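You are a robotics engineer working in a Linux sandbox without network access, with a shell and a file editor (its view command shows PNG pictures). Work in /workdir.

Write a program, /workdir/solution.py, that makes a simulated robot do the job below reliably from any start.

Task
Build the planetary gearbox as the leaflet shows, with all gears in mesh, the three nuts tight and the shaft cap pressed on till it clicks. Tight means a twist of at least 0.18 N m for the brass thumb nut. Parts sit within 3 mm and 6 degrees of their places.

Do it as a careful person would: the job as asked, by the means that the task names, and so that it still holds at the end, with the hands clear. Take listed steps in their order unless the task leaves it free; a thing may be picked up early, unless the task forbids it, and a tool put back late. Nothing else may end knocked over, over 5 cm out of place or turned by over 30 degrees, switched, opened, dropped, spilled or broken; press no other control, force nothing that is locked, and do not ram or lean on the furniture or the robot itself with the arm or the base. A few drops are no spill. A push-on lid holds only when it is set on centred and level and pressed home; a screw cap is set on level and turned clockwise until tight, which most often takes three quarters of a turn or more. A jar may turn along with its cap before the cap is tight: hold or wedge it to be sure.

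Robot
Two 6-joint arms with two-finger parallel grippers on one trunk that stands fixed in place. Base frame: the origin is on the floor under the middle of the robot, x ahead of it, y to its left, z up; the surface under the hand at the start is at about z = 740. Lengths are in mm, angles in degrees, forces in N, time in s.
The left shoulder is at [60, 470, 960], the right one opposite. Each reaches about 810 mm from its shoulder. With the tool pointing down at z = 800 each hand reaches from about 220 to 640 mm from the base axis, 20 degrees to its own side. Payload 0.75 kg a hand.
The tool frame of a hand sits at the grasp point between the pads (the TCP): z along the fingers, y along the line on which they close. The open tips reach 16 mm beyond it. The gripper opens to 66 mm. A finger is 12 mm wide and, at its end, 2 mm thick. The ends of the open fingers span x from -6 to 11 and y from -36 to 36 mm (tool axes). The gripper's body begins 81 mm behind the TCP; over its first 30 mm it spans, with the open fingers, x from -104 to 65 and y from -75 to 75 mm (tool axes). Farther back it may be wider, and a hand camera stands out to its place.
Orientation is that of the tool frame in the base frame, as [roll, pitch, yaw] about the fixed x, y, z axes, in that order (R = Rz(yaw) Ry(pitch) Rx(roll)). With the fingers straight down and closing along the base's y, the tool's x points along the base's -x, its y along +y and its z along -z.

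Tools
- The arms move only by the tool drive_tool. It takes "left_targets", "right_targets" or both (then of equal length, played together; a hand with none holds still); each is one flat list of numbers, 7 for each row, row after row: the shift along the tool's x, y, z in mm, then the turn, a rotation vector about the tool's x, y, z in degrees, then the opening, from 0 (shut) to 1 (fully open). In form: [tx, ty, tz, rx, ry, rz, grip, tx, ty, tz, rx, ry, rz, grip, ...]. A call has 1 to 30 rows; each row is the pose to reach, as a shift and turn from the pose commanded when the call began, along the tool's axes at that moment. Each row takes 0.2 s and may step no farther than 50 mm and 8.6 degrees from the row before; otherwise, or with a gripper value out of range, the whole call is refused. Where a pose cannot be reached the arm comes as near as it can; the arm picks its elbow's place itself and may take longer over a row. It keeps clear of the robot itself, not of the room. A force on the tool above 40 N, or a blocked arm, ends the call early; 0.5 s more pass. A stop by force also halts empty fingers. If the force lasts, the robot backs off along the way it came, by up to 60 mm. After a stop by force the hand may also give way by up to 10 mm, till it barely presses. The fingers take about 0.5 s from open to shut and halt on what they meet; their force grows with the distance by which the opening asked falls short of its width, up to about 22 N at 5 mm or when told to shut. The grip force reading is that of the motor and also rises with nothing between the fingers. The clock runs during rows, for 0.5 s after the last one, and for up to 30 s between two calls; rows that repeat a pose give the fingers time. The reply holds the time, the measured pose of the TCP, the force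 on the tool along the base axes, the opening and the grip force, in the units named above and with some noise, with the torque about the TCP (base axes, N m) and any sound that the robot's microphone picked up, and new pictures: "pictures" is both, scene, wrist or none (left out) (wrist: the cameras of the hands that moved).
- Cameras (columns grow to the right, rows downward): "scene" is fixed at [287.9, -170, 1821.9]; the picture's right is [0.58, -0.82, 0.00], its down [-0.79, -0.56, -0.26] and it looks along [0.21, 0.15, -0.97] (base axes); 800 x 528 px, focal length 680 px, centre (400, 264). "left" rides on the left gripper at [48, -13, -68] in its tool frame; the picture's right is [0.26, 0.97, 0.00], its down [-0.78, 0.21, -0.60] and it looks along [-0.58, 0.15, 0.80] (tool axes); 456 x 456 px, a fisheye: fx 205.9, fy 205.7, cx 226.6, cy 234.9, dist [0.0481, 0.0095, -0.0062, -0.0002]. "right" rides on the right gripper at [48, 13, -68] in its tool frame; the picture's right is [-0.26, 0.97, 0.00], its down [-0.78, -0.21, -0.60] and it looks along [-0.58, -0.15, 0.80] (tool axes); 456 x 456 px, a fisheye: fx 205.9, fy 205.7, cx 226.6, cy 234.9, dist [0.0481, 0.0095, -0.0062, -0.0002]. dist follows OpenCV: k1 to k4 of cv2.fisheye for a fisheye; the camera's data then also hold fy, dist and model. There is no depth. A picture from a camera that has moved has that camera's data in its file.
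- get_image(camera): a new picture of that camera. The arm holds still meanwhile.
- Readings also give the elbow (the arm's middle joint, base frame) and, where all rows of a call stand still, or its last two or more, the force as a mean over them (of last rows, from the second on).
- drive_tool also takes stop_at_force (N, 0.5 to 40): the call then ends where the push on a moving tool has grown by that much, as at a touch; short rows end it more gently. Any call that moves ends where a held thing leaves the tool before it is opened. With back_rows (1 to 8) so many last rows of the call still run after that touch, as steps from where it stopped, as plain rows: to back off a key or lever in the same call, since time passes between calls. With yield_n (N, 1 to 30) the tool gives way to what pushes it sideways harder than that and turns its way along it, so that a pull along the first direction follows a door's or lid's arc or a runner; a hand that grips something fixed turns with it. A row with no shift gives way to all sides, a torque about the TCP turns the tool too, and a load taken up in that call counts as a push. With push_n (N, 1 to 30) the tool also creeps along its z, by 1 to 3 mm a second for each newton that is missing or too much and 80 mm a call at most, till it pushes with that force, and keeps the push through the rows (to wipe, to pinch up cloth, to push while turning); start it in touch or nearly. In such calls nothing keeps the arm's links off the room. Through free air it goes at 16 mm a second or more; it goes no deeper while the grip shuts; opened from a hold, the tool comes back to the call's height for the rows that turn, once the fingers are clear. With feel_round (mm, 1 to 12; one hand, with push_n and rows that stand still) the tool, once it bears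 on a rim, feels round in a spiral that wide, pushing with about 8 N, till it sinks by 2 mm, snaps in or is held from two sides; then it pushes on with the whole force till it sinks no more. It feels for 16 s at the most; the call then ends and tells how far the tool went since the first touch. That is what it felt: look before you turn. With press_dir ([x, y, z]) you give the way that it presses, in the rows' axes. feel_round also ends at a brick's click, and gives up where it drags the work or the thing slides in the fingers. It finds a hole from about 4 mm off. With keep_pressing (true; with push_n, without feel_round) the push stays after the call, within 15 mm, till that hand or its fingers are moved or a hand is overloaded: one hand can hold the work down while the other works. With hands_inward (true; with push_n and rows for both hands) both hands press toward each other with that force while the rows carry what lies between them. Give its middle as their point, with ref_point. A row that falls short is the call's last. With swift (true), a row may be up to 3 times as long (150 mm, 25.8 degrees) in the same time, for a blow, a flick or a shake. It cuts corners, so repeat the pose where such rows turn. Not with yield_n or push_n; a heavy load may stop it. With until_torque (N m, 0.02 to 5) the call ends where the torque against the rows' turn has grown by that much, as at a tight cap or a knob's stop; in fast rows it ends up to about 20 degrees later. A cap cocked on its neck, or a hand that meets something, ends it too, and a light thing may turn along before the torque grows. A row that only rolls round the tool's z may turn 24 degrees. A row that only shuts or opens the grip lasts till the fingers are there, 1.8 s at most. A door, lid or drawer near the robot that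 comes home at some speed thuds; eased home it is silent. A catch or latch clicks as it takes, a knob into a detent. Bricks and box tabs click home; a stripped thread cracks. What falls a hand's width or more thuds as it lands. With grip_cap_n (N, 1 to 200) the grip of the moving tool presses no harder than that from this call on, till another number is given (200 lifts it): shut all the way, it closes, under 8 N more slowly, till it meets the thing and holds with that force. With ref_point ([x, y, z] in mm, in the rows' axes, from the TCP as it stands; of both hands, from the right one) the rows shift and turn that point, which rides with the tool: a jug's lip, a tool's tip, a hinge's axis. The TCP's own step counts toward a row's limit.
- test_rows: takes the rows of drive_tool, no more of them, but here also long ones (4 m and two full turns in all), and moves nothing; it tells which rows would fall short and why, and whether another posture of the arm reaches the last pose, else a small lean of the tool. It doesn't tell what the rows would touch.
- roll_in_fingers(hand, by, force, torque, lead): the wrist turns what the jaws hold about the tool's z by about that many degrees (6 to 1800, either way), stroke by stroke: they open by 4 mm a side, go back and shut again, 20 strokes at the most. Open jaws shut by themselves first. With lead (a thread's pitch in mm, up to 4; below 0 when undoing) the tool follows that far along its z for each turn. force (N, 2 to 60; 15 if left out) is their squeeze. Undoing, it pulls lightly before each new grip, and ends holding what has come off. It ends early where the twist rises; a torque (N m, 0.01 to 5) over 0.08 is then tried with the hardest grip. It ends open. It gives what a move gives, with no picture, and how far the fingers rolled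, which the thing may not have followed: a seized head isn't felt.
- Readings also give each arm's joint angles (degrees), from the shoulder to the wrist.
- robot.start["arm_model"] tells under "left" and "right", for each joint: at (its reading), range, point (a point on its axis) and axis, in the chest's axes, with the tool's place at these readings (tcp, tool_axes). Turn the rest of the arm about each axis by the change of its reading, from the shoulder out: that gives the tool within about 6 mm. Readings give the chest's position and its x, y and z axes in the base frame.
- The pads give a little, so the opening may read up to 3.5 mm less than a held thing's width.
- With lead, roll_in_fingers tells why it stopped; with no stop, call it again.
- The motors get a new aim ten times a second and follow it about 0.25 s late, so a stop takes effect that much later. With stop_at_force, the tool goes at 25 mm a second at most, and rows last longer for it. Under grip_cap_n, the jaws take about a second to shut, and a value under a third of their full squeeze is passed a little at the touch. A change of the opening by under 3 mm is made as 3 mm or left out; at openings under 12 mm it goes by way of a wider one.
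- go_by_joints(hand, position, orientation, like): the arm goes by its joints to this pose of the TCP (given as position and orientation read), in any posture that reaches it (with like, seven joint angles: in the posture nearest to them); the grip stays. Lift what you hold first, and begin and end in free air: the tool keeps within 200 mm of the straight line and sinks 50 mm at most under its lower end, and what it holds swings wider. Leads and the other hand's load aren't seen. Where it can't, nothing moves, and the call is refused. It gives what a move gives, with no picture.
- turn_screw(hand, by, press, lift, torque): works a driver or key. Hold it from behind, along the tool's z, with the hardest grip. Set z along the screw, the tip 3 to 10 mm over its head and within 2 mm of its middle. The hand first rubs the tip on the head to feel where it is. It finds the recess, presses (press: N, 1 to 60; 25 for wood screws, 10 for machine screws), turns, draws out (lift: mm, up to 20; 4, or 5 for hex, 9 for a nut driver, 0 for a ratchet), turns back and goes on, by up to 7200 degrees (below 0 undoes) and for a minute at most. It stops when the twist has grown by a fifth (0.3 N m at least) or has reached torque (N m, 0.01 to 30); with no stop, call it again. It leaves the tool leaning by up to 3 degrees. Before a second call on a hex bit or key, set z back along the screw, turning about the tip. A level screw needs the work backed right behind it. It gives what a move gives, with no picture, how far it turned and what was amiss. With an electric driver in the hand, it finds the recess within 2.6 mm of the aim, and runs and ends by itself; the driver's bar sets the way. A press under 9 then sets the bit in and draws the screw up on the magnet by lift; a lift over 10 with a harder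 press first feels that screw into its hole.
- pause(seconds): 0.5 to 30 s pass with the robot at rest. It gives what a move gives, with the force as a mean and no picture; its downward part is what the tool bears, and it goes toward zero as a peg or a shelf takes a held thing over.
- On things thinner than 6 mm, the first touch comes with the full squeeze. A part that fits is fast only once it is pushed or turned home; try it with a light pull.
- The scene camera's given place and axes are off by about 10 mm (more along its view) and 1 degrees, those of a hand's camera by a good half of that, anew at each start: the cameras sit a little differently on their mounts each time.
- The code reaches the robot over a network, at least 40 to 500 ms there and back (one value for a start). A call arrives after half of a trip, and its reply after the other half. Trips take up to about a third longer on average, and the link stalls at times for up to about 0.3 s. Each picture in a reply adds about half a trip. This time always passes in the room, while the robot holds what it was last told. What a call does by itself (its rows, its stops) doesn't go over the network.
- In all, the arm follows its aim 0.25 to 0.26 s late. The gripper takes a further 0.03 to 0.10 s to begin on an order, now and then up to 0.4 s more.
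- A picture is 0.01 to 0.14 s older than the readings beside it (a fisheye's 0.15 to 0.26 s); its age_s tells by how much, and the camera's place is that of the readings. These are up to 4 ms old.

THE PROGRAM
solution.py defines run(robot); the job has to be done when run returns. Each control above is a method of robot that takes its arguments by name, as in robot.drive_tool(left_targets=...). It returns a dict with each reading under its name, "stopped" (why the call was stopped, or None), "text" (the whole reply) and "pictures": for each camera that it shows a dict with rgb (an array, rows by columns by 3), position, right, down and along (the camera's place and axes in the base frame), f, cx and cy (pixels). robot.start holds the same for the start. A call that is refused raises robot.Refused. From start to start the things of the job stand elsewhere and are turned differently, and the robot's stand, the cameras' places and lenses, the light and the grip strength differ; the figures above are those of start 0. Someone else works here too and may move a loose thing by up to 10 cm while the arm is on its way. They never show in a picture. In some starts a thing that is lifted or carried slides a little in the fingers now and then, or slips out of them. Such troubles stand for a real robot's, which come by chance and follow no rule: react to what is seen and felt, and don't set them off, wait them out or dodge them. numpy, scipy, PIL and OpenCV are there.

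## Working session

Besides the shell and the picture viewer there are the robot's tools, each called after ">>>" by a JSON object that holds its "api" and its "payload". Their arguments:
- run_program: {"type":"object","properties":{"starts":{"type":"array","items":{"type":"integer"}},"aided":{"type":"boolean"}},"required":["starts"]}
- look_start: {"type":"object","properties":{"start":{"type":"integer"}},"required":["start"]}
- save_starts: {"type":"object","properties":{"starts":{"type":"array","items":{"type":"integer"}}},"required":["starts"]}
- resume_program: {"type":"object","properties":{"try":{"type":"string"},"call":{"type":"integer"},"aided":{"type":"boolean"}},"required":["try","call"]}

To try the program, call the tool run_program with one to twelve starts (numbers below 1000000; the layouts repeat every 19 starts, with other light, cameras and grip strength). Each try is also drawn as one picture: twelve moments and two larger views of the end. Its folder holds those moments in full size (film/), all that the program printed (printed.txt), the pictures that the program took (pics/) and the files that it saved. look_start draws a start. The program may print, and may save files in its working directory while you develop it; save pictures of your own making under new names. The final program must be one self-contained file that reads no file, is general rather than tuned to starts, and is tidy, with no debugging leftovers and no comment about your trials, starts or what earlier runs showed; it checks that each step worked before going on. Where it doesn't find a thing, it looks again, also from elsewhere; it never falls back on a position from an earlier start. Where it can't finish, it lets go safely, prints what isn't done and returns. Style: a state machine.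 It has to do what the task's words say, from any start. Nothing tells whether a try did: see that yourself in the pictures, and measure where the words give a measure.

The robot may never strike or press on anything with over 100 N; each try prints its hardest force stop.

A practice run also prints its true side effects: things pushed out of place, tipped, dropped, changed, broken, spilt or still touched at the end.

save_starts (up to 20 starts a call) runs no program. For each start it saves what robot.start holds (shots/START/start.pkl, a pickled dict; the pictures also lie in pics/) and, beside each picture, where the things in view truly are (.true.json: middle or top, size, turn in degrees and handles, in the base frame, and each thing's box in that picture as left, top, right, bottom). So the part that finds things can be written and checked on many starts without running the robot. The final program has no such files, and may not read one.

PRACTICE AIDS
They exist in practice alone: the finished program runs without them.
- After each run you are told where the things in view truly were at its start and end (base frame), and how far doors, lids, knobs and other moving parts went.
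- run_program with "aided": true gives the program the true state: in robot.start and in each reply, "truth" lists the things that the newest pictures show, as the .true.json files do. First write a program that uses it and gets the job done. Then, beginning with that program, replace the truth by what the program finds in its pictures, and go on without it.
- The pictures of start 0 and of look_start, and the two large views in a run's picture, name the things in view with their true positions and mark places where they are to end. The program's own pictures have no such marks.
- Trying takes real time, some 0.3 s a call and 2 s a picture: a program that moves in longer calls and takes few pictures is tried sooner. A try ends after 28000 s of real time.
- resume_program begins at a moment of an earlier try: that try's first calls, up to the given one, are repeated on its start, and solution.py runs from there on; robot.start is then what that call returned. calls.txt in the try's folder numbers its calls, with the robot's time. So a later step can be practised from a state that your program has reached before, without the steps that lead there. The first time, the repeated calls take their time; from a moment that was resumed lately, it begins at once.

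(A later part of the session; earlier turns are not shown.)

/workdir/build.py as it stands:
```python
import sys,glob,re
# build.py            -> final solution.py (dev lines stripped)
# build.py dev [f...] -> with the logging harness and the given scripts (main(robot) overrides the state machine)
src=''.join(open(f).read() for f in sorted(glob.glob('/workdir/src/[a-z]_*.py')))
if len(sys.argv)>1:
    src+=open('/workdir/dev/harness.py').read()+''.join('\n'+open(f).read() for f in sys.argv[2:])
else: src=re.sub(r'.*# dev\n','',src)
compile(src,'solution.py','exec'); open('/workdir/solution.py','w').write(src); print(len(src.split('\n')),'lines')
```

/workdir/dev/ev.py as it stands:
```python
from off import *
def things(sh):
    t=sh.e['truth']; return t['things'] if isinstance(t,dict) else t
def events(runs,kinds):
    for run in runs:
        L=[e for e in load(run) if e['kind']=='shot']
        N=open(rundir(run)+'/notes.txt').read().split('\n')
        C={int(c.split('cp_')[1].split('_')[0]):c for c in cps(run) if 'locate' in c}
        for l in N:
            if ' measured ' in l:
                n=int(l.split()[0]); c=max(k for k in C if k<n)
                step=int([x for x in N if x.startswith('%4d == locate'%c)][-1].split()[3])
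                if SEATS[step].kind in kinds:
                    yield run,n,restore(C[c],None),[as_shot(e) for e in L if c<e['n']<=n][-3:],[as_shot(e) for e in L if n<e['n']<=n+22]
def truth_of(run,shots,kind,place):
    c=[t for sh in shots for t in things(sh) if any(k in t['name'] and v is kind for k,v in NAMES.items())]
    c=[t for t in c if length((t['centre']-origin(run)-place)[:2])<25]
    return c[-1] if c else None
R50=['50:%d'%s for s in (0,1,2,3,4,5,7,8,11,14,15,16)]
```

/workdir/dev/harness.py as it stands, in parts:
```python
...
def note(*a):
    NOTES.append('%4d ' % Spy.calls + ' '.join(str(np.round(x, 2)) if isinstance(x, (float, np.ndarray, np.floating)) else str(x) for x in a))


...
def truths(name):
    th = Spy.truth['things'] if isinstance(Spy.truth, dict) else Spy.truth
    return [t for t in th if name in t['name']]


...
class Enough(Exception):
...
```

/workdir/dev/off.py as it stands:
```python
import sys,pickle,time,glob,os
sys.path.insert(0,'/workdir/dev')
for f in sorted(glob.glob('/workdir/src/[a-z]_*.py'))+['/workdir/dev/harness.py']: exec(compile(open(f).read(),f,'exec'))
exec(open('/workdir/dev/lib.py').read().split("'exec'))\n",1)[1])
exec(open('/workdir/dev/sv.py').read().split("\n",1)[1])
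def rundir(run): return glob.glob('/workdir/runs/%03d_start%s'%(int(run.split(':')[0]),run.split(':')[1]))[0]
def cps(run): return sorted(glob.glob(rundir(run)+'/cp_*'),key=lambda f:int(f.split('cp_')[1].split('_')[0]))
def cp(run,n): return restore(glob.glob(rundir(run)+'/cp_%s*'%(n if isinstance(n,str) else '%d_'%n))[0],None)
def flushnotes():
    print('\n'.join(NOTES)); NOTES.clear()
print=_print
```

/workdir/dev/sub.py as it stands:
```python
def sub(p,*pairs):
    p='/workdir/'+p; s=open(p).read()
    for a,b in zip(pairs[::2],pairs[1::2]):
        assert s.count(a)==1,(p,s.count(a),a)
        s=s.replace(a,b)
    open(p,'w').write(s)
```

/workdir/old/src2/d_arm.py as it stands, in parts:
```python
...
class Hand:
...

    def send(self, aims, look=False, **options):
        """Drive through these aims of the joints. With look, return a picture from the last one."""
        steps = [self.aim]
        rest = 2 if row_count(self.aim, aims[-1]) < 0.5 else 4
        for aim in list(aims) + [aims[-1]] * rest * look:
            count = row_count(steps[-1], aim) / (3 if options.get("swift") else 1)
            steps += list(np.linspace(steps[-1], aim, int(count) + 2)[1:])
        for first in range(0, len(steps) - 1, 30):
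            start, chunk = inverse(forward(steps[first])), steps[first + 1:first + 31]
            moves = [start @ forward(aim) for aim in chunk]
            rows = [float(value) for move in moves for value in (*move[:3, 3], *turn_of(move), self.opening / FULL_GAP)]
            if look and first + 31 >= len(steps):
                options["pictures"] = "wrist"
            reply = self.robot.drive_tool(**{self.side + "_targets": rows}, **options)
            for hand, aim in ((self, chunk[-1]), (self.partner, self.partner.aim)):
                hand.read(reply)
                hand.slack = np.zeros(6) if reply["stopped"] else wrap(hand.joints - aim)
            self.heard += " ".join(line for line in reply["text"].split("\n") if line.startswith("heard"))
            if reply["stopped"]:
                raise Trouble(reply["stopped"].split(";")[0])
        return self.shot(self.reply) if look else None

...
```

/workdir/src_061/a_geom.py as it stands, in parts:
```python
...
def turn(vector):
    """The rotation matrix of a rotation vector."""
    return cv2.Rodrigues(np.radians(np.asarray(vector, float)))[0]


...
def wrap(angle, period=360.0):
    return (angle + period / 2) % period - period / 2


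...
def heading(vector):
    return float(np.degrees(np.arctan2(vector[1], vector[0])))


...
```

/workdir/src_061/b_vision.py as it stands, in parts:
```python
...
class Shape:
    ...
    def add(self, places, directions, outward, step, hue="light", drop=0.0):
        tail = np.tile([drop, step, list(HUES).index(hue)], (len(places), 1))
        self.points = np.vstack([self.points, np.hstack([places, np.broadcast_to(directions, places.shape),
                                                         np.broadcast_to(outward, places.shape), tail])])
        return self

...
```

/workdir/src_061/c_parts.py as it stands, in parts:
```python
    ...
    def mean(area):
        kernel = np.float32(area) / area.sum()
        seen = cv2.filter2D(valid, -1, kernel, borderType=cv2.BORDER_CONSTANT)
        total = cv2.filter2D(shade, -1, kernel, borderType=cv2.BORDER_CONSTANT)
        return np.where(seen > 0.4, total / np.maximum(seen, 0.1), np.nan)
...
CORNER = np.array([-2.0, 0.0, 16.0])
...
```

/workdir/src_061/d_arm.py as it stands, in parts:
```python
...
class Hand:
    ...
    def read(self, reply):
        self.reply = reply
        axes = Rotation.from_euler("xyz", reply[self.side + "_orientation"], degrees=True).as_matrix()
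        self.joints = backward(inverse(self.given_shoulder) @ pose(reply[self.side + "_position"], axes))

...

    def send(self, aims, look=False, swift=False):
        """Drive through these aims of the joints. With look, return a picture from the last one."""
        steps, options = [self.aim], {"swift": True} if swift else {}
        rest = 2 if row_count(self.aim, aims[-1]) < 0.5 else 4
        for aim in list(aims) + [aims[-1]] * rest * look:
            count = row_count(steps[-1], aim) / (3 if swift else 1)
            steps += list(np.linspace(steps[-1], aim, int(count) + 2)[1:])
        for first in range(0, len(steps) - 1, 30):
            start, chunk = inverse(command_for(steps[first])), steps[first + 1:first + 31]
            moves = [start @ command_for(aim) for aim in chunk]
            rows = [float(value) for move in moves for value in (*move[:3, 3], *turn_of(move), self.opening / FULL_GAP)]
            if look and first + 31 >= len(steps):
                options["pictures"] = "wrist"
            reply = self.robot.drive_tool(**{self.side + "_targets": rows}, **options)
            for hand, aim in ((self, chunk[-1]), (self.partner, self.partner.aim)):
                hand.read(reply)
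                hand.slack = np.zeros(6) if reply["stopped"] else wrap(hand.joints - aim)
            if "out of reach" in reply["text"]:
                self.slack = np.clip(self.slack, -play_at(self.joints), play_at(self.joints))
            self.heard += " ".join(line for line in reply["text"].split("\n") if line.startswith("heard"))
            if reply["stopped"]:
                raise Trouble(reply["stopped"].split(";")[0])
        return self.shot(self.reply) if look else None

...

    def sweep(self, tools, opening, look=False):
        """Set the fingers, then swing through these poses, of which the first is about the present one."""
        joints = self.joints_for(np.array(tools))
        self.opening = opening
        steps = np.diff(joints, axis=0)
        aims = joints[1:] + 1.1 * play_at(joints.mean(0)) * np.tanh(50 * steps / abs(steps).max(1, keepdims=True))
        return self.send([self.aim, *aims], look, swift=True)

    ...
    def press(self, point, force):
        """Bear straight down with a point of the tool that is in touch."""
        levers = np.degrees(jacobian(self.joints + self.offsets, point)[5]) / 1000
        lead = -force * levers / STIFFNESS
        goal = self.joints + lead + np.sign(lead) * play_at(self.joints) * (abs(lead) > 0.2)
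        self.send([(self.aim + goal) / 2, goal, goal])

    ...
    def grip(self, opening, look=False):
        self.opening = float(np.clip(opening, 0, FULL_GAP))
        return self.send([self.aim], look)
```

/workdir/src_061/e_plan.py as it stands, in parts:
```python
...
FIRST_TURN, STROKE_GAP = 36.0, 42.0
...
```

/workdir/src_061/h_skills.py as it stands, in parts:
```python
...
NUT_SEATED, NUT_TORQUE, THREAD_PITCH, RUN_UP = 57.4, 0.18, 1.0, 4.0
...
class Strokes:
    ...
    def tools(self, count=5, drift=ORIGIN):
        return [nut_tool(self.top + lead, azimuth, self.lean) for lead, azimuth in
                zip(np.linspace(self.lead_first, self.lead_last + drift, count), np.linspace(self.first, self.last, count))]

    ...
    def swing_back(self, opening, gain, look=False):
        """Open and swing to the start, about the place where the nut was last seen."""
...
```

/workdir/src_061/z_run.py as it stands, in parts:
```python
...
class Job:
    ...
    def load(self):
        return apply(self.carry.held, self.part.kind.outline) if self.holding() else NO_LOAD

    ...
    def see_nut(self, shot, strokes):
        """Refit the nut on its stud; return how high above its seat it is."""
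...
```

```bash
cd /workdir/dev && cat > tn2.py <<'EOF'
from ev import *
import re
def rel(e,step):
    th=e['truth']['things'] if isinstance(e['truth'],dict) else e['truth']
    cov=[t for t in th if 'cover' in t['name']]; sun=[t for t in th if 'sun' in t['name']]
    if not cov or not sun: return None
    c=np.array(sun[0]['centre'][:2]); ang=(60,180,300)[step-13]+wrap(cov[0]['yaw']+90,120)
    nuts=[t for t in th if 'nut' in t['name'] and t['centre'][2]>800 and abs(wrap(heading(np.array(t['centre'][:2])-c)-ang,360))<30]
    return (e['n'],nuts[0]['yaw']-cov[0]['yaw'],nuts[0]['centre'][2]) if nuts else None
for d in sorted(glob.glob('/workdir/runs/05[78]_start*')):
    run='%d:%s'%(int(d.split('/')[-1][:3]),d.split('start')[1])
    try: L=load(run)
    except Exception as x: continue
    N=open(d+'/notes.txt').read().split('\n'); S=[e for e in L if e['kind']=='shot']
    tw=[(int(l.split()[0]),float(l.split(']')[2].split()[1])) for l in N if ' stroke [' in l]
    rows={e['n']:len(e['k'].get('left_targets',e['k'].get('right_targets',[])))//7 for e in L if e['kind']=='call'}
    for step in (13,14,15):
        at=lambda s:[int(l.split()[0]) for l in N if '== %s %d '%(s,step) in l]
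        if not at('tighten') or not at('advance'): continue
        ins,t0,adv=at('insert')[-1],at('tighten')[0],at('advance')[0]
        tr=[r for r in (rel(e,step) for e in S if ins<=e['n']<=adv+4) if r]
        pre=[r for r in tr if r[0]<=ins]; chk=[r for r in tr if ins<r[0]<=t0]
        k=[(t,rows[n]>20) for n,t in tw if t0<n<=adv]
        if not k or not pre or not chk: continue
        f=np.median([t for t,s in k if not s]); sl=np.array([t for t,s in k if s])-f
        # total turn
        tot=0
        for a,b in zip(tr,tr[1:]): tot+=(a[1]-b[1]+20)%360-20
        # creep: turn after first slow stroke
        ns=[n for n,t in tw if t0<n<=adv and rows[n]>20]
        late=[r for r in tr if ns and r[0]>=ns[0]]
        print(run,step,'first %d'%wrap(pre[-1][1]-chk[-1][1]),'z',chk[-1][2],'total %d'%tot,'after check %d'%(tot-wrap(pre[-1][1]-chk[-1][1])),'creep',wrap(late[0][1]-late[-1][1]) if late else None,'nslow',len(sl),'mean %.2f max %.2f'%(sl.mean(),sl.max()) if len(sl) else '')
EOF
timeout 550 python3 tn2.py
```

```text
57:56 13 first 35 z 815.0 total 2225 after check 2190 creep 0.0 nslow 12 mean 0.14 max 0.23
57:57 13 first 35 z 815.0 total 2200 after check 2165 creep 0.0 nslow 12 mean 0.21 max 0.30
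57:57 14 first 35 z 815.0 total 2200 after check 2165 creep 0.0 nslow 12 mean 0.21 max 0.28
57:58 13 first 37 z 815.0 total 2197 after check 2160 creep 11.0 nslow 45 mean 0.07 max 0.19
57:58 14 first 33 z 815.0 total 2186 after check 2153 creep 0.0 nslow 13 mean 0.12 max 0.20
57:60 13 first 35 z 815.0 total 2190 after check 2155 creep 0.0 nslow 12 mean 0.26 max 0.33
57:60 14 first 37 z 815.0 total 2192 after check 2155 creep 0.0 nslow 12 mean 0.24 max 0.33
57:62 13 first 36 z 815.0 total 2198 after check 2162 creep 0.0 nslow 12 mean 0.21 max 0.33
57:62 14 first 38 z 815.0 total 2199 after check 2161 creep 0.0 nslow 12 mean 0.13 max 0.30
57:64 13 first 36 z 815.0 total 2199 after check 2163 creep 0.0 nslow 12 mean 0.24 max 0.30
57:64 14 first 36 z 815.0 total 2207 after check 2171 creep 0.0 nslow 12 mean 0.12 max 0.28
57:67 13 first 36 z 815.0 total 2191 after check 2155 creep 0.0 nslow 14 mean 0.15 max 0.21
57:67 14 first 35 z 815.0 total 2200 after check 2165 creep 11.0 nslow 45 mean 0.06 max 0.13
57:68 13 first 36 z 815.0 total 2215 after check 2179 creep 13.0 nslow 18 mean 0.11 max 0.19
57:68 14 first 36 z 815.0 total 2205 after check 2169 creep 11.0 nslow 45 mean 0.09 max 0.21
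57:71 13 first 38 z 815.0 total 2203 after check 2165 creep 7.0 nslow 28 mean 0.14 max 0.30
57:71 14 first 36 z 815.0 total 2195 after check 2159 creep 0.0 nslow 12 mean 0.10 max 0.20
57:73 13 first 36 z 815.0 total 2199 after check 2163 creep 0.0 nslow 12 mean 0.19 max 0.27
57:73 14 first 37 z 815.0 total 2203 after check 2166 creep 0.0 nslow 12 mean 0.17 max 0.27
58:100 13 first 36 z 815.0 total 2194 after check 2158 creep 7.0 nslow 8 mean 0.25 max 0.34
58:103 13 first 36 z 815.0 total 2190 after check 2154 creep 6.0 nslow 8 mean 0.31 max 0.34
58:109 13 first 37 z 815.0 total 2197 after check 2160 creep 12.0 nslow 20 mean 0.10 max 0.21
58:111 13 first 37 z 815.0 total 2192 after check 2155 creep 6.0 nslow 9 mean 0.16 max 0.23
58:74 13 first 35 z 815.0 total 2186 after check 2151 creep 8.0 nslow 20 mean 0.08 max 0.21
58:96 13 first 36 z 815.0 total 2192 after check 2156 creep 7.0 nslow 8 mean 0.18 max 0.20
58:99 13 first 39 z 815.0 total 2197 after check 2158 creep 12.0 nslow 12 mean 0.13 max 0.21
```

```bash
cd /workdir/dev && cat > tn3.py <<'EOF'
from ev import *
import re
out=[]
for d in sorted(glob.glob('/workdir/runs/061_start*')):
    run='61:'+d.split('start')[1]; L=load(run)
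    C={e['n']:e for e in L if e['kind']=='call'}
    N=open(d+'/notes.txt').read().split('\n'); step=0
    for l in N:
        if '== tighten' in l: step=int(l.split()[3])
        if ' strokes ' in l: side=l.split()[2]
        if ' stroke [' in l:
            n=int(l.split()[0]); e=C[n]; r=e['r']; rows=len(e['k'][side+'_targets'])//7
            R=Rotation.from_euler('xyz',r[side+'_orientation'],degrees=True).as_matrix()
            v=[np.array(x.split(),float) for x in re.findall(r'\[([^\]]*)\]',l)]
            other='left' if side=='right' else 'right'
            out.append(dict(run=run,step=step,side=side,n=n,slow=rows>20,R=R,F=np.array(r[side+'_force']),T=np.array(r[side+'_ft_torque']),gap=r[side+'_finger_gap'],gf=r[side+'_grasp_force'],e0=v[0],e1=v[1],q=np.array(r[side+'_joint angles']),PF=np.array(r[other+'_force']),PT=np.array(r[other+'_ft_torque']),text=r['text']))
pickle.dump(out,open('tn3.pkl','wb'))
EOF
timeout 550 python3 tn3.py; cat > tn4.py <<'EOF'
import pickle,numpy as np,sys
np.set_printoptions(precision=2,suppress=True,linewidth=200)
D=pickle.load(open('tn3.pkl','rb'))
for key in (('61:1009',14),('61:1001',14),('61:1010',13)):
    S=[d for d in D if (d['run'],d['step'])==key]
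    Q=[d for d in S if not d['slow']]; F0=np.median([d['F'] for d in Q],0); T0=np.median([d['T'] for d in Q],0)
    print(key,'F0',F0,'sd',np.std([d['F'] for d in Q[:45]],0),'T0',T0,'sd',np.std([d['T'] for d in Q[:45]],0),'q',Q[0]['q'],'grip',Q[10]['gf'])
    for d in S[-24:] if key[1]==14 else S[-11:]:
        a=d['R'][:,2]*[1,1,0]; a/=np.linalg.norm(a); b=np.cross([0,0,1],a); A=np.array([a,b,[0,0,1]])
        r=-(d['R']@[-2,0,16])+a*1.0
        print('  ','s' if d['slow'] else 'q','F',(A@(d['F']-F0)).round(),'T',A@(d['T']-T0),'Tn %.2f'%((d['T']-T0)[2]+np.cross(r,d['F']-F0)[2]/1000),'e0',(A@d['e0']).round(1),'e1',(A@d['e1']).round(1),d['gap'],d['gf'],d['PF'].round())
EOF
python3 tn4.py
```

```text
('61:1009', 14) F0 [ 4.7 -5.8 -0.1] sd [1.22 1.42 0.62] T0 [0.15 0.   0.06] sd [0.05 0.06 0.04] q [  51.9   38.8    0.    83.2  -15.7   27.9 -156.5] grip 26.7
   q F [11. -2. -1.] T [-0.17 -0.06  0.16] Tn 0.17 e0 [ 0.8 -0.9  2.8] e1 [5.1 1.3 3. ] 24.1 26.9 [ 0. -0. 18.]
   q F [-0. -0.  0.] T [0.03 0.06 0.08] Tn 0.08 e0 [-0.1  0.2  0. ] e1 [-1.1  1.1  0. ] 24.7 25.6 [ 1. -0. 18.]
   s F [-4.  1. -0.] T [-0.15 -0.03  0.06] Tn 0.06 e0 [ 0.5 -0.4 -1. ] e1 [-0.9  1.3 -1.3] 24.7 26.6 [ 0.  1. 21.]
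   s F [-1.  0.  0.] T [-0.06  0.06  0.06] Tn 0.06 e0 [-0.8  1.  -1.5] e1 [-2.4  1.4 -1.3] 24.7 26.1 [ 0.  1. 18.]
   s F [ 1. -0.  0.] T [-0.04  0.06  0.03] Tn 0.03 e0 [ 1.  -1.6  0.4] e1 [ 0.1  1.7 -1.3] 24.7 25.9 [ 0.  0. 18.]
   s F [-0.  0.  1.] T [-0.09  0.05  0.04] Tn 0.04 e0 [-0.8  0.5 -1.6] e1 [-1.5  1.7 -1.5] 24.8 26.4 [ 0.  0. 17.]
   s F [-1. -1.  0.] T [-0.04  0.13  0.02] Tn 0.02 e0 [ 0.6 -0.   1. ] e1 [-0.5  1.3 -0.2] 24.8 25.8 [ 0. -0. 17.]
   q F [-2.  2.  0.] T [-0.16 -0.04  0.  ] Tn -0.01 e0 [-0.2 -0.5  0.1] e1 [-0.1  1.4  0.1] 24.8 26.0 [ 1.  1. 21.]
   q F [-1. -0.  0.] T [-0.08 -0.03  0.1 ] Tn 0.10 e0 [ 0.1 -0.6  0.5] e1 [-0.8  0.7 -0.3] 24.8 26.3 [-0.  1. 21.]
   s F [ 0. -2.  0.] T [-0.1   0.09  0.05] Tn 0.06 e0 [-1.1  0.7 -0.2] e1 [-0.4  1.1 -1.7] 24.8 25.7 [ 1.  1. 18.]
   s F [-1. -0. -1.] T [-0.09  0.07  0.06] Tn 0.06 e0 [0.  0.6 0.3] e1 [-0.7  1.1 -0.7] 24.8 25.4 [ 1.  0. 18.]
   s F [ 1. -1.  1.] T [-0.12  0.03  0.02] Tn 0.02 e0 [-0.7  0.7 -0.1] e1 [-1.3  1.3 -0.4] 24.8 26.2 [ 0.  1. 19.]
   s F [-2.  1. -0.] T [-0.27 -0.09 -0.03] Tn -0.04 e0 [-1.2 -1.1 -2. ] e1 [-0.2  1.2 -2.3] 24.8 26.3 [ 1.  0. 21.]
   q F [-0. -0.  0.] T [-0.18 -0.04  0.  ] Tn 0.00 e0 [ 0.7 -0.4  1.5] e1 [0.6 1.3 1.3] 24.8 25.8 [-0. -0. 22.]
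   q F [-1. -0.  0.] T [-0.03 -0.12  0.11] Tn 0.11 e0 [1.3 0.4 1. ] e1 [0.4 1.4 0.7] 24.8 25.5 [-0.  0. 22.]
   q F [ 1. -1.  1.] T [-0.05  0.01  0.09] Tn 0.09 e0 [ 0.3 -0.7 -2.4] e1 [-0.3  1.3 -2.1] 25.0 26.0 [ 1.  0. 19.]
   s F [-4.  1.  0.] T [-0.2  -0.03  0.01] Tn 0.00 e0 [-0.4  0.6  1.8] e1 [-0.9  1.1  0.4] 24.8 26.1 [ 0.  0. 21.]
   s F [-1.  1. -0.] T [-0.13 -0.03  0.04] Tn 0.03 e0 [ 0.1 -0.  -0.4] e1 [ 0.   1.3 -0.9] 24.8 26.1 [-0. -0. 21.]
   s F [-3.  0.  0.] T [-0.12  0.03  0.1 ] Tn 0.10 e0 [-2.1  0.7 -1.7] e1 [-1.5  1.7 -1.7] 24.8 26.1 [ 0.  0. 21.]
   s F [-0. -1.  1.] T [-0.13  0.12  0.11] Tn 0.12 e0 [ 0.7 -0.9 -1.1] e1 [-1.9  1.7 -1.6] 24.8 25.7 [ 0.  0. 18.]
   s F [-1.  0.  0.] T [-0.16 -0.    0.07] Tn 0.07 e0 [-0.1  0.7  0.3] e1 [-0.5  1.3 -1.1] 24.8 26.0 [ 0. -1. 20.]
   s F [-3. -0. -1.] T [-0.14 -0.02  0.11] Tn 0.11 e0 [ 1.2 -0.1  2.6] e1 [-1.1  1.6  1.4] 24.8 25.9 [ 0. -0. 21.]
   s F [ 1. -1. -0.] T [-0.05  0.02  0.19] Tn 0.20 e0 [-0.6  0.  -1.4] e1 [-1.2  1.8 -2.6] 24.8 25.9 [-0. -0. 18.]
   s F [-0. -1.  0.] T [-0.05 -0.02  0.07] Tn 0.08 e0 [ 0.1  0.1 -0.1] e1 [-1.   1.7 -0.7] 24.8 25.8 [ 1.  0. 18.]
('61:1001', 14) F0 [ 4.2 -5.2 -0.7] sd [1.13 1.43 0.94] T0 [ 0.12 -0.01  0.06] sd [0.04 0.06 0.05] q [  51.    38.     0.    84.8  -13.3   25.8 -153.3] grip 22.0
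   s F [ 0. -0.  1.] T [-0.08  0.09  0.12] Tn 0.12 e0 [ 1.1 -0.4  2.1] e1 [-0.4  0.9 -0.4] 24.6 21.6 [ 0.  0. 16.]
   s F [ 0. -0. -1.] T [0.02 0.14 0.11] Tn 0.11 e0 [-0.3  0.1  0.5] e1 [ 1.   1.  -0.6] 24.6 21.8 [ 0.  1. 17.]
   s F [ 1. -1.  1.] T [-0.05  0.14  0.08] Tn 0.09 e0 [ 0.9 -0.1  2.2] e1 [-1.8  0.9 -0.1] 24.6 21.8 [ 1.  0. 17.]
   s F [-1.  1.  1.] T [ 0.03 -0.01  0.05] Tn 0.04 e0 [ 0.3  0.7 -0.5] e1 [-0.2  1.3 -1.1] 24.6 22.3 [-0. -1. 20.]
   s F [ 1. -0. -3.] T [-0.04  0.09  0.05] Tn 0.05 e0 [0.3 0.1 1.2] e1 [-0.7  0.8 -0.3] 24.6 21.6 [ 1.  1. 16.]
   s F [ 2. -2. -4.] T [-0.    0.08  0.08] Tn 0.09 e0 [-0.2 -0.4 -0.9] e1 [-1.9  1.  -1.5] 24.6 22.5 [ 0. -0. 16.]
   s F [ 1. -2. -1.] T [-0.02  0.07  0.06] Tn 0.07 e0 [-0.4 -0.  -0.1] e1 [-0.3  1.  -1.2] 24.6 22.0 [ 1.  0. 17.]
   s F [-2.  2.  1.] T [-0.15  0.    0.  ] Tn -0.01 e0 [-0.1  0.7 -1.1] e1 [-1.7  1.3 -1.5] 24.6 21.9 [ 1. -1. 20.]
   s F [-2.  1.  1.] T [-0.08  0.01  0.01] Tn 0.01 e0 [ 0.5 -0.4 -0.3] e1 [-1.2  1.4 -2.2] 25.0 21.7 [ 0.  1. 20.]
   q F [-0.  0. -2.] T [-0.    0.04  0.02] Tn 0.02 e0 [ 0.4 -1.   1.1] e1 [-0.5  1.1  0.7] 25.0 22.0 [ 0.  0. 16.]
   q F [-2.  1. -0.] T [ 0.02 -0.04  0.07] Tn 0.06 e0 [ 0.7 -0.1  1.4] e1 [0.1 0.9 0.7] 25.0 22.1 [-0. -0. 20.]
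   q F [-2.  0.  0.] T [-0.03 -0.08  0.07] Tn 0.07 e0 [0.2 0.3 0.8] e1 [-0.8  0.9 -0.3] 25.0 22.1 [ 0. -0. 19.]
   s F [ 1. -1. -1.] T [-0.04  0.05  0.13] Tn 0.13 e0 [-0.8 -0.4 -0.5] e1 [-2.   1.1 -2.1] 25.0 22.1 [-1. -0. 17.]
   s F [ 0. -1. -3.] T [-0.03  0.09  0.06] Tn 0.07 e0 [-0.9  0.6 -3.4] e1 [-1.8  1.9 -3.1] 25.0 22.0 [-1.  0. 14.]
   s F [-2.  0.  0.] T [-0.07 -0.04  0.  ] Tn -0.00 e0 [-0.3 -0.8 -0.8] e1 [-0.4  1.7 -1.5] 25.0 22.2 [ 1. -0. 19.]
   s F [-1.  1.  1.] T [-0.01  0.02 -0.01] Tn -0.02 e0 [-0.2  0.9 -0.9] e1 [-2.   1.6 -1.2] 25.0 22.5 [ 0.  0. 20.]
   q F [-0. -1.  0.] T [-0.1  -0.02 -0.05] Tn -0.05 e0 [ 0.3 -1.   0.9] e1 [-0.3  0.8  0.4] 25.0 22.5 [ 1.  0. 19.]
   q F [ 1. -0.  0.] T [-0.02  0.13 -0.06] Tn -0.06 e0 [ 0.3  1.2 -0.4] e1 [-0.9  0.8 -0.6] 25.0 22.2 [ 0.  0. 17.]
   q F [-2. -1.  0.] T [-0.08 -0.07  0.01] Tn 0.01 e0 [-0.5  0.3  0.1] e1 [-0.3  0.9 -0.2] 25.0 22.1 [-0.  0. 19.]
   q F [ 1. -1.  1.] T [-0.07  0.1   0.  ] Tn 0.00 e0 [-0.3  0.2  1. ] e1 [-0.2  0.7  0.2] 25.0 21.7 [ 1.  1. 17.]
   q F [-1.  0.  1.] T [-0.01 -0.08  0.07] Tn 0.07 e0 [ 1.2 -0.  -0.3] e1 [-0.7  1.  -1.2] 25.0 21.9 [ 0. -0. 20.]
   q F [-0.  1. -0.] T [-0.03 -0.04  0.04] Tn 0.04 e0 [-1.9 -0.1 -1.7] e1 [-2.1  0.7 -1.5] 25.0 21.0 [-1.  0. 20.]
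   q F [-1. -0.  1.] T [-0.1  -0.07  0.05] Tn 0.05 e0 [-0.1 -0.1  0.6] e1 [-0.9  0.8 -0.6] 25.0 21.8 [ 1. -0. 19.]
   s F [-2.  1.  0.] T [-0.17  0.01 -0.04] Tn -0.04 e0 [ 0.3 -0.  -2.9] e1 [-2.3  0.9 -2.4] 25.0 22.0 [ 0.  0. 20.]
('61:1010', 13) F0 [-7.75  3.15  0.4 ] sd [1.01 0.75 0.79] T0 [-0.08  0.    0.08] sd [0.06 0.09 0.03] q [25.4 57.8  0.  47.9 43.  63.7 99.1] grip 33.1
   q F [1. 0. 1.] T [-0.08  0.01 -0.01] Tn -0.01 e0 [-0.2  0.5 -0.6] e1 [-0.5  0.8 -0.3] 24.4 32.9 [ 0.  1. 19.]
   q F [-0.  1.  1.] T [-0.05  0.02  0.07] Tn 0.06 e0 [-0.3 -0.4  0.8] e1 [-0.6  1.1  0.7] 24.4 33.2 [ 0.  1. 20.]
   q F [ 1. -1.  0.] T [ 0.02 -0.02  0.36] Tn 0.37 e0 [-0.4 -0.1  0.3] e1 [0.5 0.8 0.1] 24.8 33.3 [ 0.  1. 20.]
   s F [0. 0. 0.] T [-0.12  0.06  0.29] Tn 0.29 e0 [-0.6 -0.1 -0.6] e1 [-1.9  1.1 -0.6] 24.6 33.0 [-0.  0. 20.]
   s F [-0. -1.  1.] T [-0.09  0.04  0.35] Tn 0.36 e0 [ 0.2  0.1 -0.6] e1 [-2.   1.4 -0.5] 24.6 32.8 [ 1.  1. 20.]
   s F [-1. -1.  1.] T [-0.18  0.04  0.27] Tn 0.28 e0 [ 0.2 -0.1  1.1] e1 [0.5 1.3 0.6] 24.6 33.8 [ 0.  1. 20.]
   s F [-1. -1.  1.] T [-0.    0.05  0.36] Tn 0.37 e0 [ 0.1 -0.6 -0.7] e1 [-3.   0.8 -0.5] 24.6 32.8 [ 0.  1. 18.]
   s F [-2. -3.  0.] T [-0.05  0.05  0.27] Tn 0.30 e0 [-0.4  0.5 -0.2] e1 [-0.7  1.2  0.1] 24.6 33.6 [ 1.  1. 21.]
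   s F [ 1. -1. -0.] T [-0.05  0.11  0.27] Tn 0.27 e0 [ 0.3 -0.3  0.1] e1 [0.3 1.2 0.1] 24.4 32.5 [-0.  0. 20.]
   s F [-1. -1.  2.] T [-0.1   0.09  0.27] Tn 0.28 e0 [0.1 1.2 0.5] e1 [-2.   1.3  0. ] 24.4 32.9 [-0.  1. 20.]
   s F [-1. -3. -0.] T [-0.11  0.04  0.28] Tn 0.30 e0 [-0.3 -1.4 -1.7] e1 [-0.6  0.9 -1.3] 24.4 33.0 [-1.  0. 21.]
```

```bash
cd /workdir && cat > /tmp/e1.py <<'EOF'
exec(open('dev/sub.py').read())
sub('src/d_arm.py',
"""    def send(self, aims, look=False, swift=False):""","""    def send(self, aims, look=False, **options):""",
"""        steps, options = [self.aim], {"swift": True} if swift else {}
        rest = 2 if""","""        steps, rest = [self.aim], 2 if""",
"""(3 if swift else 1)""","""(3 if options.get("swift") else 1)""",
"""    def sweep(self, tools, opening, look=False):""","""    def sweep(self, tools, opening, look=False, **options):""",
"""look, swift=True)""","""look, swift=True, **options)""")
EOF
python3 /tmp/e1.py; cat > dev/x62.py <<'EOF'
MAX_SETBACKS = 4
STOP_AT = 15
def main(robot):
    job = Job(robot)
    job.step = 12
    real_check, real_advance = Job.check, Job.advance
    def check(self):
        try:
            return real_check(self)
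        except IndexError:
            self.step = 13
            real_advance(self)
            return self.choose
    check.__name__ = 'check'
    Job.check = check
    def nut_yaw():
        n = [t for t in truths('nut') if t['centre'][2] > 800]; c = truths('cover')
        return (n[0]['yaw'] - c[0]['yaw'], c[0]['yaw']) if n and c else None
    def test(self, strokes, torque, rows=29):
        hand = self.hand
        try:
            hand.sweep(strokes.tools(rows), 0.0, until_torque=torque); res = 'no stop'
        except Trouble:
            res = hand.reply['stopped'][:130]
        tw = hand.twist
        if res != 'no stop':
            hand.grip(STROKE_GAP - 3)
            hand.partner.press(CORNER, 12.0)
        shot = strokes.swing_back(STROKE_GAP - 3, 0.3, True)
        self.see_nut(shot, strokes)
        note('  TEST', torque, rows, 'twist', tw, 'yaw', nut_yaw(), res)
    def run_down(self, strokes):
        rise, twists = strokes.seen[2] - NUT_SEATED, self.twists
        note('  TEST start', nut_yaw())
        for count in range(70):
            if count in (8, 12, 16):
                test(self, strokes, {8: 0.18, 12: 0.1, 16: 0.05}[count])
            if twists.stalled and rise < 2.5:
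                break
            twist, shot = strokes.turn(False, look=count % 4 == 1 or count > 42)
            twists.add(twist, False)
            if shot:
                rise = self.see_nut(shot, strokes)
                if count > 42: note('  TEST quick', twist, nut_yaw())
        for torque, rows in ((0.18, 29), (0.22, 29), (0.26, 29), (0.18, 15), (0.30, 29), (0.18, 29), (0.14, 29), (0.22, 15), (0.35, 29), (0.2, 29), (0.24, 29)):
            test(self, strokes, torque, rows)
        raise Enough()
    Job.run_down = run_down
    return job.run(job.calibrate)
EOF
python3 build.py dev dev/x62.py
```

```text
2613 lines
```

>>> {"api": "run_program", "payload": {"starts": [1001,1009,1007,1003,1010,74], "aided": true}}

```text
start 1001: the program ran to its end; ended at 719 s after 283 calls; force stops 0; side effects: gearbox base is still touched; picture: runs/062_start1001/film.png
truly, at the start (base frame, mm): steel dowel middle [430.0, 150.0, 763.0], turned -90.0 degrees; planet gear middle [440.0, 395.0, 759.0], turned -90.0 degrees; steel dowel middle [488.0, 150.0, 763.0], turned -90.0 degrees; planet gear middle [416.0, 194.0, 755.0], turned -178.0 degrees; steel dowel middle [546.0, 150.0, 763.0], turned -90.0 degrees; planet gear middle [333.0, 193.0, 747.0], turned 142.0 degrees; blue bearing middle [510.0, 400.0, 757.0], turned -90.0 degrees; blue bearing middle [510.0, 340.0, 757.0], turned -90.0 degrees; blue bearing middle [510.0, 280.0, 757.0], turned -90.0 degrees; blue bearing middle [510.0, 220.0, 757.0], turned -90.0 degrees; sun gear middle [640.0, 210.0, 780.0], turned -90.0 degrees; ring gear middle [657.0, 318.0, 758.0], turned 80.0 degrees; three-armed cover middle [601.0, -320.0, 761.0], turned -90.0 degrees; hand crank middle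 [635.0, -159.0, 765.0], turned -90.0 degrees; brass thumb nut middle [435.0, -140.0, 758.0], turned -90.0 degrees; brass thumb nut middle [435.0, -205.0, 758.0], turned -90.0 degrees
truly, at the end (base frame, mm): steel dowel middle [430.0, 149.0, 763.0], turned -90.0 degrees; planet gear middle [440.0, 394.0, 759.0], turned -90.0 degrees; steel dowel middle [488.0, 149.0, 763.0], turned -90.0 degrees; planet gear middle [416.0, 193.0, 755.0], turned -178.0 degrees; steel dowel middle [546.0, 149.0, 763.0], turned -90.0 degrees; planet gear middle [333.0, 193.0, 747.0], turned 142.0 degrees; blue bearing middle [510.0, 399.0, 757.0], turned -90.0 degrees; blue bearing middle [510.0, 339.0, 757.0], turned -90.0 degrees; blue bearing middle [510.0, 279.0, 757.0], turned -90.0 degrees; blue bearing middle [510.0, 219.0, 757.0], turned -90.0 degrees; sun gear middle [640.0, 209.0, 780.0], turned -90.0 degrees; ring gear middle [657.0, 316.0, 758.0], turned 80.0 degrees; three-armed cover middle [505.0, 10.0, 797.0], turned -92.0 degrees; hand crank middle [635.0, -159.0, 765.0], turned -90.0 degrees; brass thumb nut middle [448.0, 12.0, 809.0], turned -99.0 degrees; brass thumb nut middle [435.0, -206.0, 758.0], turned -90.0 degrees
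[' 127 == tighten 14 right t 284.8'] 0 setbacks calls 283 real 959 cpu 23

start 1009: the program ran to its end; ended at 719 s after 273 calls; force stops 0; side effects: gearbox base is still touched; picture: runs/062_start1009/film.png
truly, at the start (base frame, mm): steel dowel middle [430.0, 150.0, 763.0], turned -90.0 degrees; planet gear middle [440.0, 395.0, 759.0], turned -90.0 degrees; steel dowel middle [488.0, 150.0, 763.0], turned -90.0 degrees; planet gear middle [440.0, 320.0, 759.0], turned -90.0 degrees; steel dowel middle [546.0, 150.0, 763.0], turned -90.0 degrees; planet gear middle [333.0, 127.0, 747.0], turned -137.0 degrees; blue bearing middle [510.0, 400.0, 757.0], turned -90.0 degrees; blue bearing middle [510.0, 340.0, 757.0], turned -90.0 degrees; blue bearing middle [510.0, 280.0, 757.0], turned -90.0 degrees; blue bearing middle [510.0, 220.0, 757.0], turned -90.0 degrees; sun gear middle [640.0, 210.0, 780.0], turned -90.0 degrees; ring gear middle [712.0, 366.0, 755.0], turned 27.0 degrees; three-armed cover middle [601.0, -320.0, 761.0], turned -90.0 degrees; hand crank middle [681.0, -61.0, 765.0], turned -88.0 degrees; brass thumb nut middle [435.0, -140.0, 758.0], turned -90.0 degrees; brass thumb nut middle [435.0, -205.0, 758.0], turned -90.0 degrees
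truly, at the end (base frame, mm): steel dowel middle [430.0, 149.0, 763.0], turned -90.0 degrees; planet gear middle [440.0, 394.0, 759.0], turned -90.0 degrees; steel dowel middle [488.0, 149.0, 763.0], turned -90.0 degrees; planet gear middle [440.0, 319.0, 759.0], turned -90.0 degrees; steel dowel middle [546.0, 149.0, 763.0], turned -90.0 degrees; blue bearing middle [510.0, 399.0, 757.0], turned -90.0 degrees; blue bearing middle [510.0, 339.0, 757.0], turned -90.0 degrees; blue bearing middle [510.0, 279.0, 757.0], turned -90.0 degrees; blue bearing middle [510.0, 219.0, 757.0], turned -90.0 degrees; sun gear middle [640.0, 209.0, 780.0], turned -90.0 degrees; ring gear middle [712.0, 366.0, 755.0], turned 28.0 degrees; three-armed cover middle [504.0, 10.0, 797.0], turned -93.0 degrees; hand crank middle [680.0, -62.0, 765.0], turned -88.0 degrees; brass thumb nut middle [449.0, 13.0, 809.0], turned -94.0 degrees; brass thumb nut middle [434.0, -206.0, 758.0], turned -90.0 degrees; brass thumb nut middle [407.0, -345.0, 755.0], turned 0.0 degrees
[' 112 == tighten 14 right t 240.2'] 0 setbacks calls 273 real 996 cpu 24

start 1007: the program ran to its end; ended at 671 s after 285 calls; force stops 0; side effects: gearbox base is still touched; picture: runs/062_start1007/film.png
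truly, at the start (base frame, mm): steel dowel middle [430.0, 150.0, 763.0], turned -90.0 degrees; planet gear middle [440.0, 395.0, 759.0], turned -90.0 degrees; steel dowel middle [488.0, 150.0, 763.0], turned -90.0 degrees; planet gear middle [445.0, 207.0, 755.0], turned -16.0 degrees; steel dowel middle [546.0, 150.0, 763.0], turned -90.0 degrees; planet gear middle [376.0, 145.0, 753.0], turned 53.0 degrees; blue bearing middle [510.0, 400.0, 757.0], turned -90.0 degrees; blue bearing middle [510.0, 340.0, 757.0], turned -90.0 degrees; blue bearing middle [510.0, 280.0, 757.0], turned -90.0 degrees; blue bearing middle [510.0, 220.0, 757.0], turned -90.0 degrees; sun gear middle [640.0, 210.0, 780.0], turned -90.0 degrees; ring gear middle [645.0, 360.0, 760.0], turned 148.0 degrees; three-armed cover middle [601.0, -320.0, 761.0], turned -90.0 degrees; hand crank middle [686.0, -87.0, 765.0], turned 92.0 degrees; brass thumb nut middle [435.0, -140.0, 758.0], turned -90.0 degrees; brass thumb nut middle [435.0, -205.0, 758.0], turned -90.0 degrees
truly, at the end (base frame, mm): steel dowel middle [430.0, 149.0, 763.0], turned -90.0 degrees; steel dowel middle [488.0, 149.0, 763.0], turned -90.0 degrees; planet gear middle [445.0, 206.0, 755.0], turned -16.0 degrees; steel dowel middle [546.0, 149.0, 763.0], turned -90.0 degrees; planet gear middle [375.0, 144.0, 752.0], turned 53.0 degrees; blue bearing middle [510.0, 399.0, 757.0], turned -90.0 degrees; blue bearing middle [510.0, 339.0, 757.0], turned -90.0 degrees; blue bearing middle [510.0, 279.0, 757.0], turned -90.0 degrees; blue bearing middle [510.0, 219.0, 757.0], turned -90.0 degrees; sun gear middle [640.0, 209.0, 780.0], turned -90.0 degrees; ring gear middle [645.0, 360.0, 760.0], turned 148.0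 degrees; three-armed cover middle [532.0, -9.0, 797.0], turned 27.0 degrees; hand crank middle [686.0, -88.0, 765.0], turned 92.0 degrees; brass thumb nut middle [449.0, 12.0, 809.0], turned -105.0 degrees; brass thumb nut middle [435.0, -206.0, 758.0], turned -90.0 degrees; brass thumb nut middle [393.0, -275.0, 755.0], turned 119.0 degrees
[' 128 == tighten 14 right t 261.5'] 0 setbacks calls 285 real 943 cpu 24

start 1003: the program ran to its end; ended at 766 s after 267 calls; force stops 0; side effects: gearbox base is still touched; picture: runs/062_start1003/film.png
truly, at the start (base frame, mm): steel dowel middle [430.0, 150.0, 763.0], turned -90.0 degrees; planet gear middle [440.0, 395.0, 759.0], turned -90.0 degrees; steel dowel middle [488.0, 150.0, 763.0], turned -90.0 degrees; planet gear middle [457.0, 218.0, 755.0], turned 172.0 degrees; steel dowel middle [546.0, 150.0, 763.0], turned -90.0 degrees; planet gear middle [376.0, 167.0, 753.0], turned -141.0 degrees; blue bearing middle [510.0, 400.0, 757.0], turned -90.0 degrees; blue bearing middle [510.0, 340.0, 757.0], turned -90.0 degrees; blue bearing middle [510.0, 280.0, 757.0], turned -90.0 degrees; blue bearing middle [510.0, 220.0, 757.0], turned -90.0 degrees; sun gear middle [640.0, 210.0, 780.0], turned -90.0 degrees; ring gear middle [703.0, 341.0, 757.0], turned 154.0 degrees; three-armed cover middle [601.0, -320.0, 761.0], turned -90.0 degrees; hand crank middle [635.0, -159.0, 765.0], turned -90.0 degrees; brass thumb nut middle [435.0, -140.0, 758.0], turned -90.0 degrees; brass thumb nut middle [376.0, -247.0, 749.0], turned -163.0 degrees
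truly, at the end (base frame, mm): steel dowel middle [430.0, 149.0, 763.0], turned -90.0 degrees; planet gear middle [440.0, 394.0, 759.0], turned -90.0 degrees; steel dowel middle [488.0, 149.0, 763.0], turned -90.0 degrees; planet gear middle [457.0, 217.0, 755.0], turned 172.0 degrees; steel dowel middle [546.0, 149.0, 763.0], turned -90.0 degrees; planet gear middle [374.0, 166.0, 752.0], turned -141.0 degrees; blue bearing middle [510.0, 399.0, 757.0], turned -90.0 degrees; blue bearing middle [510.0, 339.0, 757.0], turned -90.0 degrees; blue bearing middle [510.0, 279.0, 757.0], turned -90.0 degrees; blue bearing middle [510.0, 219.0, 757.0], turned -90.0 degrees; sun gear middle [640.0, 209.0, 780.0], turned -90.0 degrees; ring gear middle [703.0, 340.0, 757.0], turned 154.0 degrees; three-armed cover middle [506.0, 11.0, 797.0], turned -95.0 degrees; hand crank middle [635.0, -159.0, 765.0], turned -90.0 degrees; brass thumb nut middle [451.0, 15.0, 809.0], turned -102.0 degrees; brass thumb nut middle [375.0, -248.0, 749.0], turned -165.0 degrees
[' 117 == tighten 14 right t 278.2'] 0 setbacks calls 267 real 1057 cpu 22

start 1010: the program ran to its end; ended at 598 s after 269 calls; force stops 0; side effects: gearbox base is still touched; picture: runs/062_start1010/film.png
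truly, at the start (base frame, mm): steel dowel middle [430.0, 150.0, 763.0], turned -90.0 degrees; planet gear middle [440.0, 395.0, 759.0], turned -90.0 degrees; steel dowel middle [488.0, 150.0, 763.0], turned -90.0 degrees; planet gear middle [335.0, 147.0, 747.0], turned -75.0 degrees; steel dowel middle [546.0, 150.0, 763.0], turned -90.0 degrees; planet gear middle [456.0, 281.0, 755.0], turned -14.0 degrees; blue bearing middle [510.0, 400.0, 757.0], turned -90.0 degrees; blue bearing middle [510.0, 340.0, 757.0], turned -90.0 degrees; blue bearing middle [510.0, 280.0, 757.0], turned -90.0 degrees; blue bearing middle [510.0, 220.0, 757.0], turned -90.0 degrees; sun gear middle [640.0, 210.0, 780.0], turned -90.0 degrees; ring gear middle [657.0, 432.0, 755.0], turned 92.0 degrees; three-armed cover middle [601.0, -320.0, 761.0], turned -90.0 degrees; hand crank middle [635.0, -159.0, 765.0], turned -90.0 degrees; brass thumb nut middle [435.0, -140.0, 758.0], turned -90.0 degrees; brass thumb nut middle [435.0, -205.0, 758.0], turned -90.0 degrees
truly, at the end (base frame, mm): steel dowel middle [429.0, 149.0, 763.0], turned -90.0 degrees; planet gear middle [439.0, 394.0, 759.0], turned -90.0 degrees; steel dowel middle [487.0, 149.0, 763.0], turned -90.0 degrees; planet gear middle [335.0, 147.0, 747.0], turned -75.0 degrees; steel dowel middle [545.0, 149.0, 763.0], turned -90.0 degrees; planet gear middle [455.0, 280.0, 755.0], turned -14.0 degrees; blue bearing middle [509.0, 399.0, 757.0], turned -90.0 degrees; blue bearing middle [509.0, 339.0, 757.0], turned -90.0 degrees; blue bearing middle [509.0, 279.0, 757.0], turned -90.0 degrees; blue bearing middle [509.0, 219.0, 757.0], turned -90.0 degrees; sun gear middle [639.0, 209.0, 780.0], turned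 -90.0 degrees; ring gear middle [657.0, 432.0, 755.0], turned 92.0 degrees; three-armed cover middle [503.0, 10.0, 797.0], turned -93.0 degrees; hand crank middle [634.0, -159.0, 765.0], turned -90.0 degrees; brass thumb nut middle [448.0, 13.0, 809.0], turned -103.0 degrees; brass thumb nut middle [434.0, -206.0, 758.0], turned -90.0 degrees
[' 110 == tighten 14 right t 217.3'] 0 setbacks calls 269 real 822 cpu 23

start 74: the program ran to its end; ended at 652 s after 260 calls; force stops 0; side effects: gearbox base is still touched; picture: runs/062_start74/film.png
truly, at the start (base frame, mm): steel dowel middle [430.0, 150.0, 763.0], turned -90.0 degrees; planet gear middle [339.0, 178.0, 747.0], turned 131.0 degrees; steel dowel middle [488.0, 150.0, 763.0], turned -90.0 degrees; planet gear middle [440.0, 320.0, 759.0], turned -90.0 degrees; steel dowel middle [546.0, 150.0, 763.0], turned -90.0 degrees; planet gear middle [436.0, 194.0, 755.0], turned -38.0 degrees; blue bearing middle [510.0, 340.0, 757.0], turned -90.0 degrees; blue bearing middle [510.0, 280.0, 757.0], turned -90.0 degrees; blue bearing middle [510.0, 220.0, 757.0], turned -90.0 degrees; sun gear middle [640.0, 210.0, 780.0], turned -90.0 degrees; ring gear middle [698.0, 342.0, 757.0], turned -170.0 degrees; three-armed cover middle [601.0, -320.0, 761.0], turned -90.0 degrees; hand crank middle [683.0, -89.0, 765.0], turned -92.0 degrees; brass thumb nut middle [377.0, -249.0, 751.0], turned 26.0 degrees; brass thumb nut middle [435.0, -205.0, 758.0], turned -90.0 degrees; brass thumb nut middle [434.0, -375.0, 755.0], turned -135.0 degrees
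truly, at the end (base frame, mm): steel dowel middle [429.0, 151.0, 763.0], turned -90.0 degrees; planet gear middle [339.0, 178.0, 747.0], turned 131.0 degrees; steel dowel middle [487.0, 151.0, 763.0], turned -90.0 degrees; planet gear middle [439.0, 321.0, 759.0], turned -90.0 degrees; steel dowel middle [545.0, 151.0, 763.0], turned -90.0 degrees; planet gear middle [435.0, 195.0, 755.0], turned -38.0 degrees; blue bearing middle [509.0, 401.0, 757.0], turned -90.0 degrees; blue bearing middle [509.0, 341.0, 757.0], turned -90.0 degrees; blue bearing middle [509.0, 281.0, 757.0], turned -90.0 degrees; blue bearing middle [509.0, 221.0, 757.0], turned -90.0 degrees; sun gear middle [639.0, 211.0, 780.0], turned -90.0 degrees; ring gear middle [697.0, 343.0, 757.0], turned -170.0 degrees; three-armed cover middle [501.0, 15.0, 797.0], turned -91.0 degrees; hand crank middle [683.0, -89.0, 765.0], turned -92.0 degrees; brass thumb nut middle [375.0, -248.0, 750.0], turned 27.0 degrees; brass thumb nut middle [445.0, 15.0, 809.0], turned -74.0 degrees
[' 113 == tighten 14 right t 243.1'] 0 setbacks calls 260 real 769 cpu 25
```

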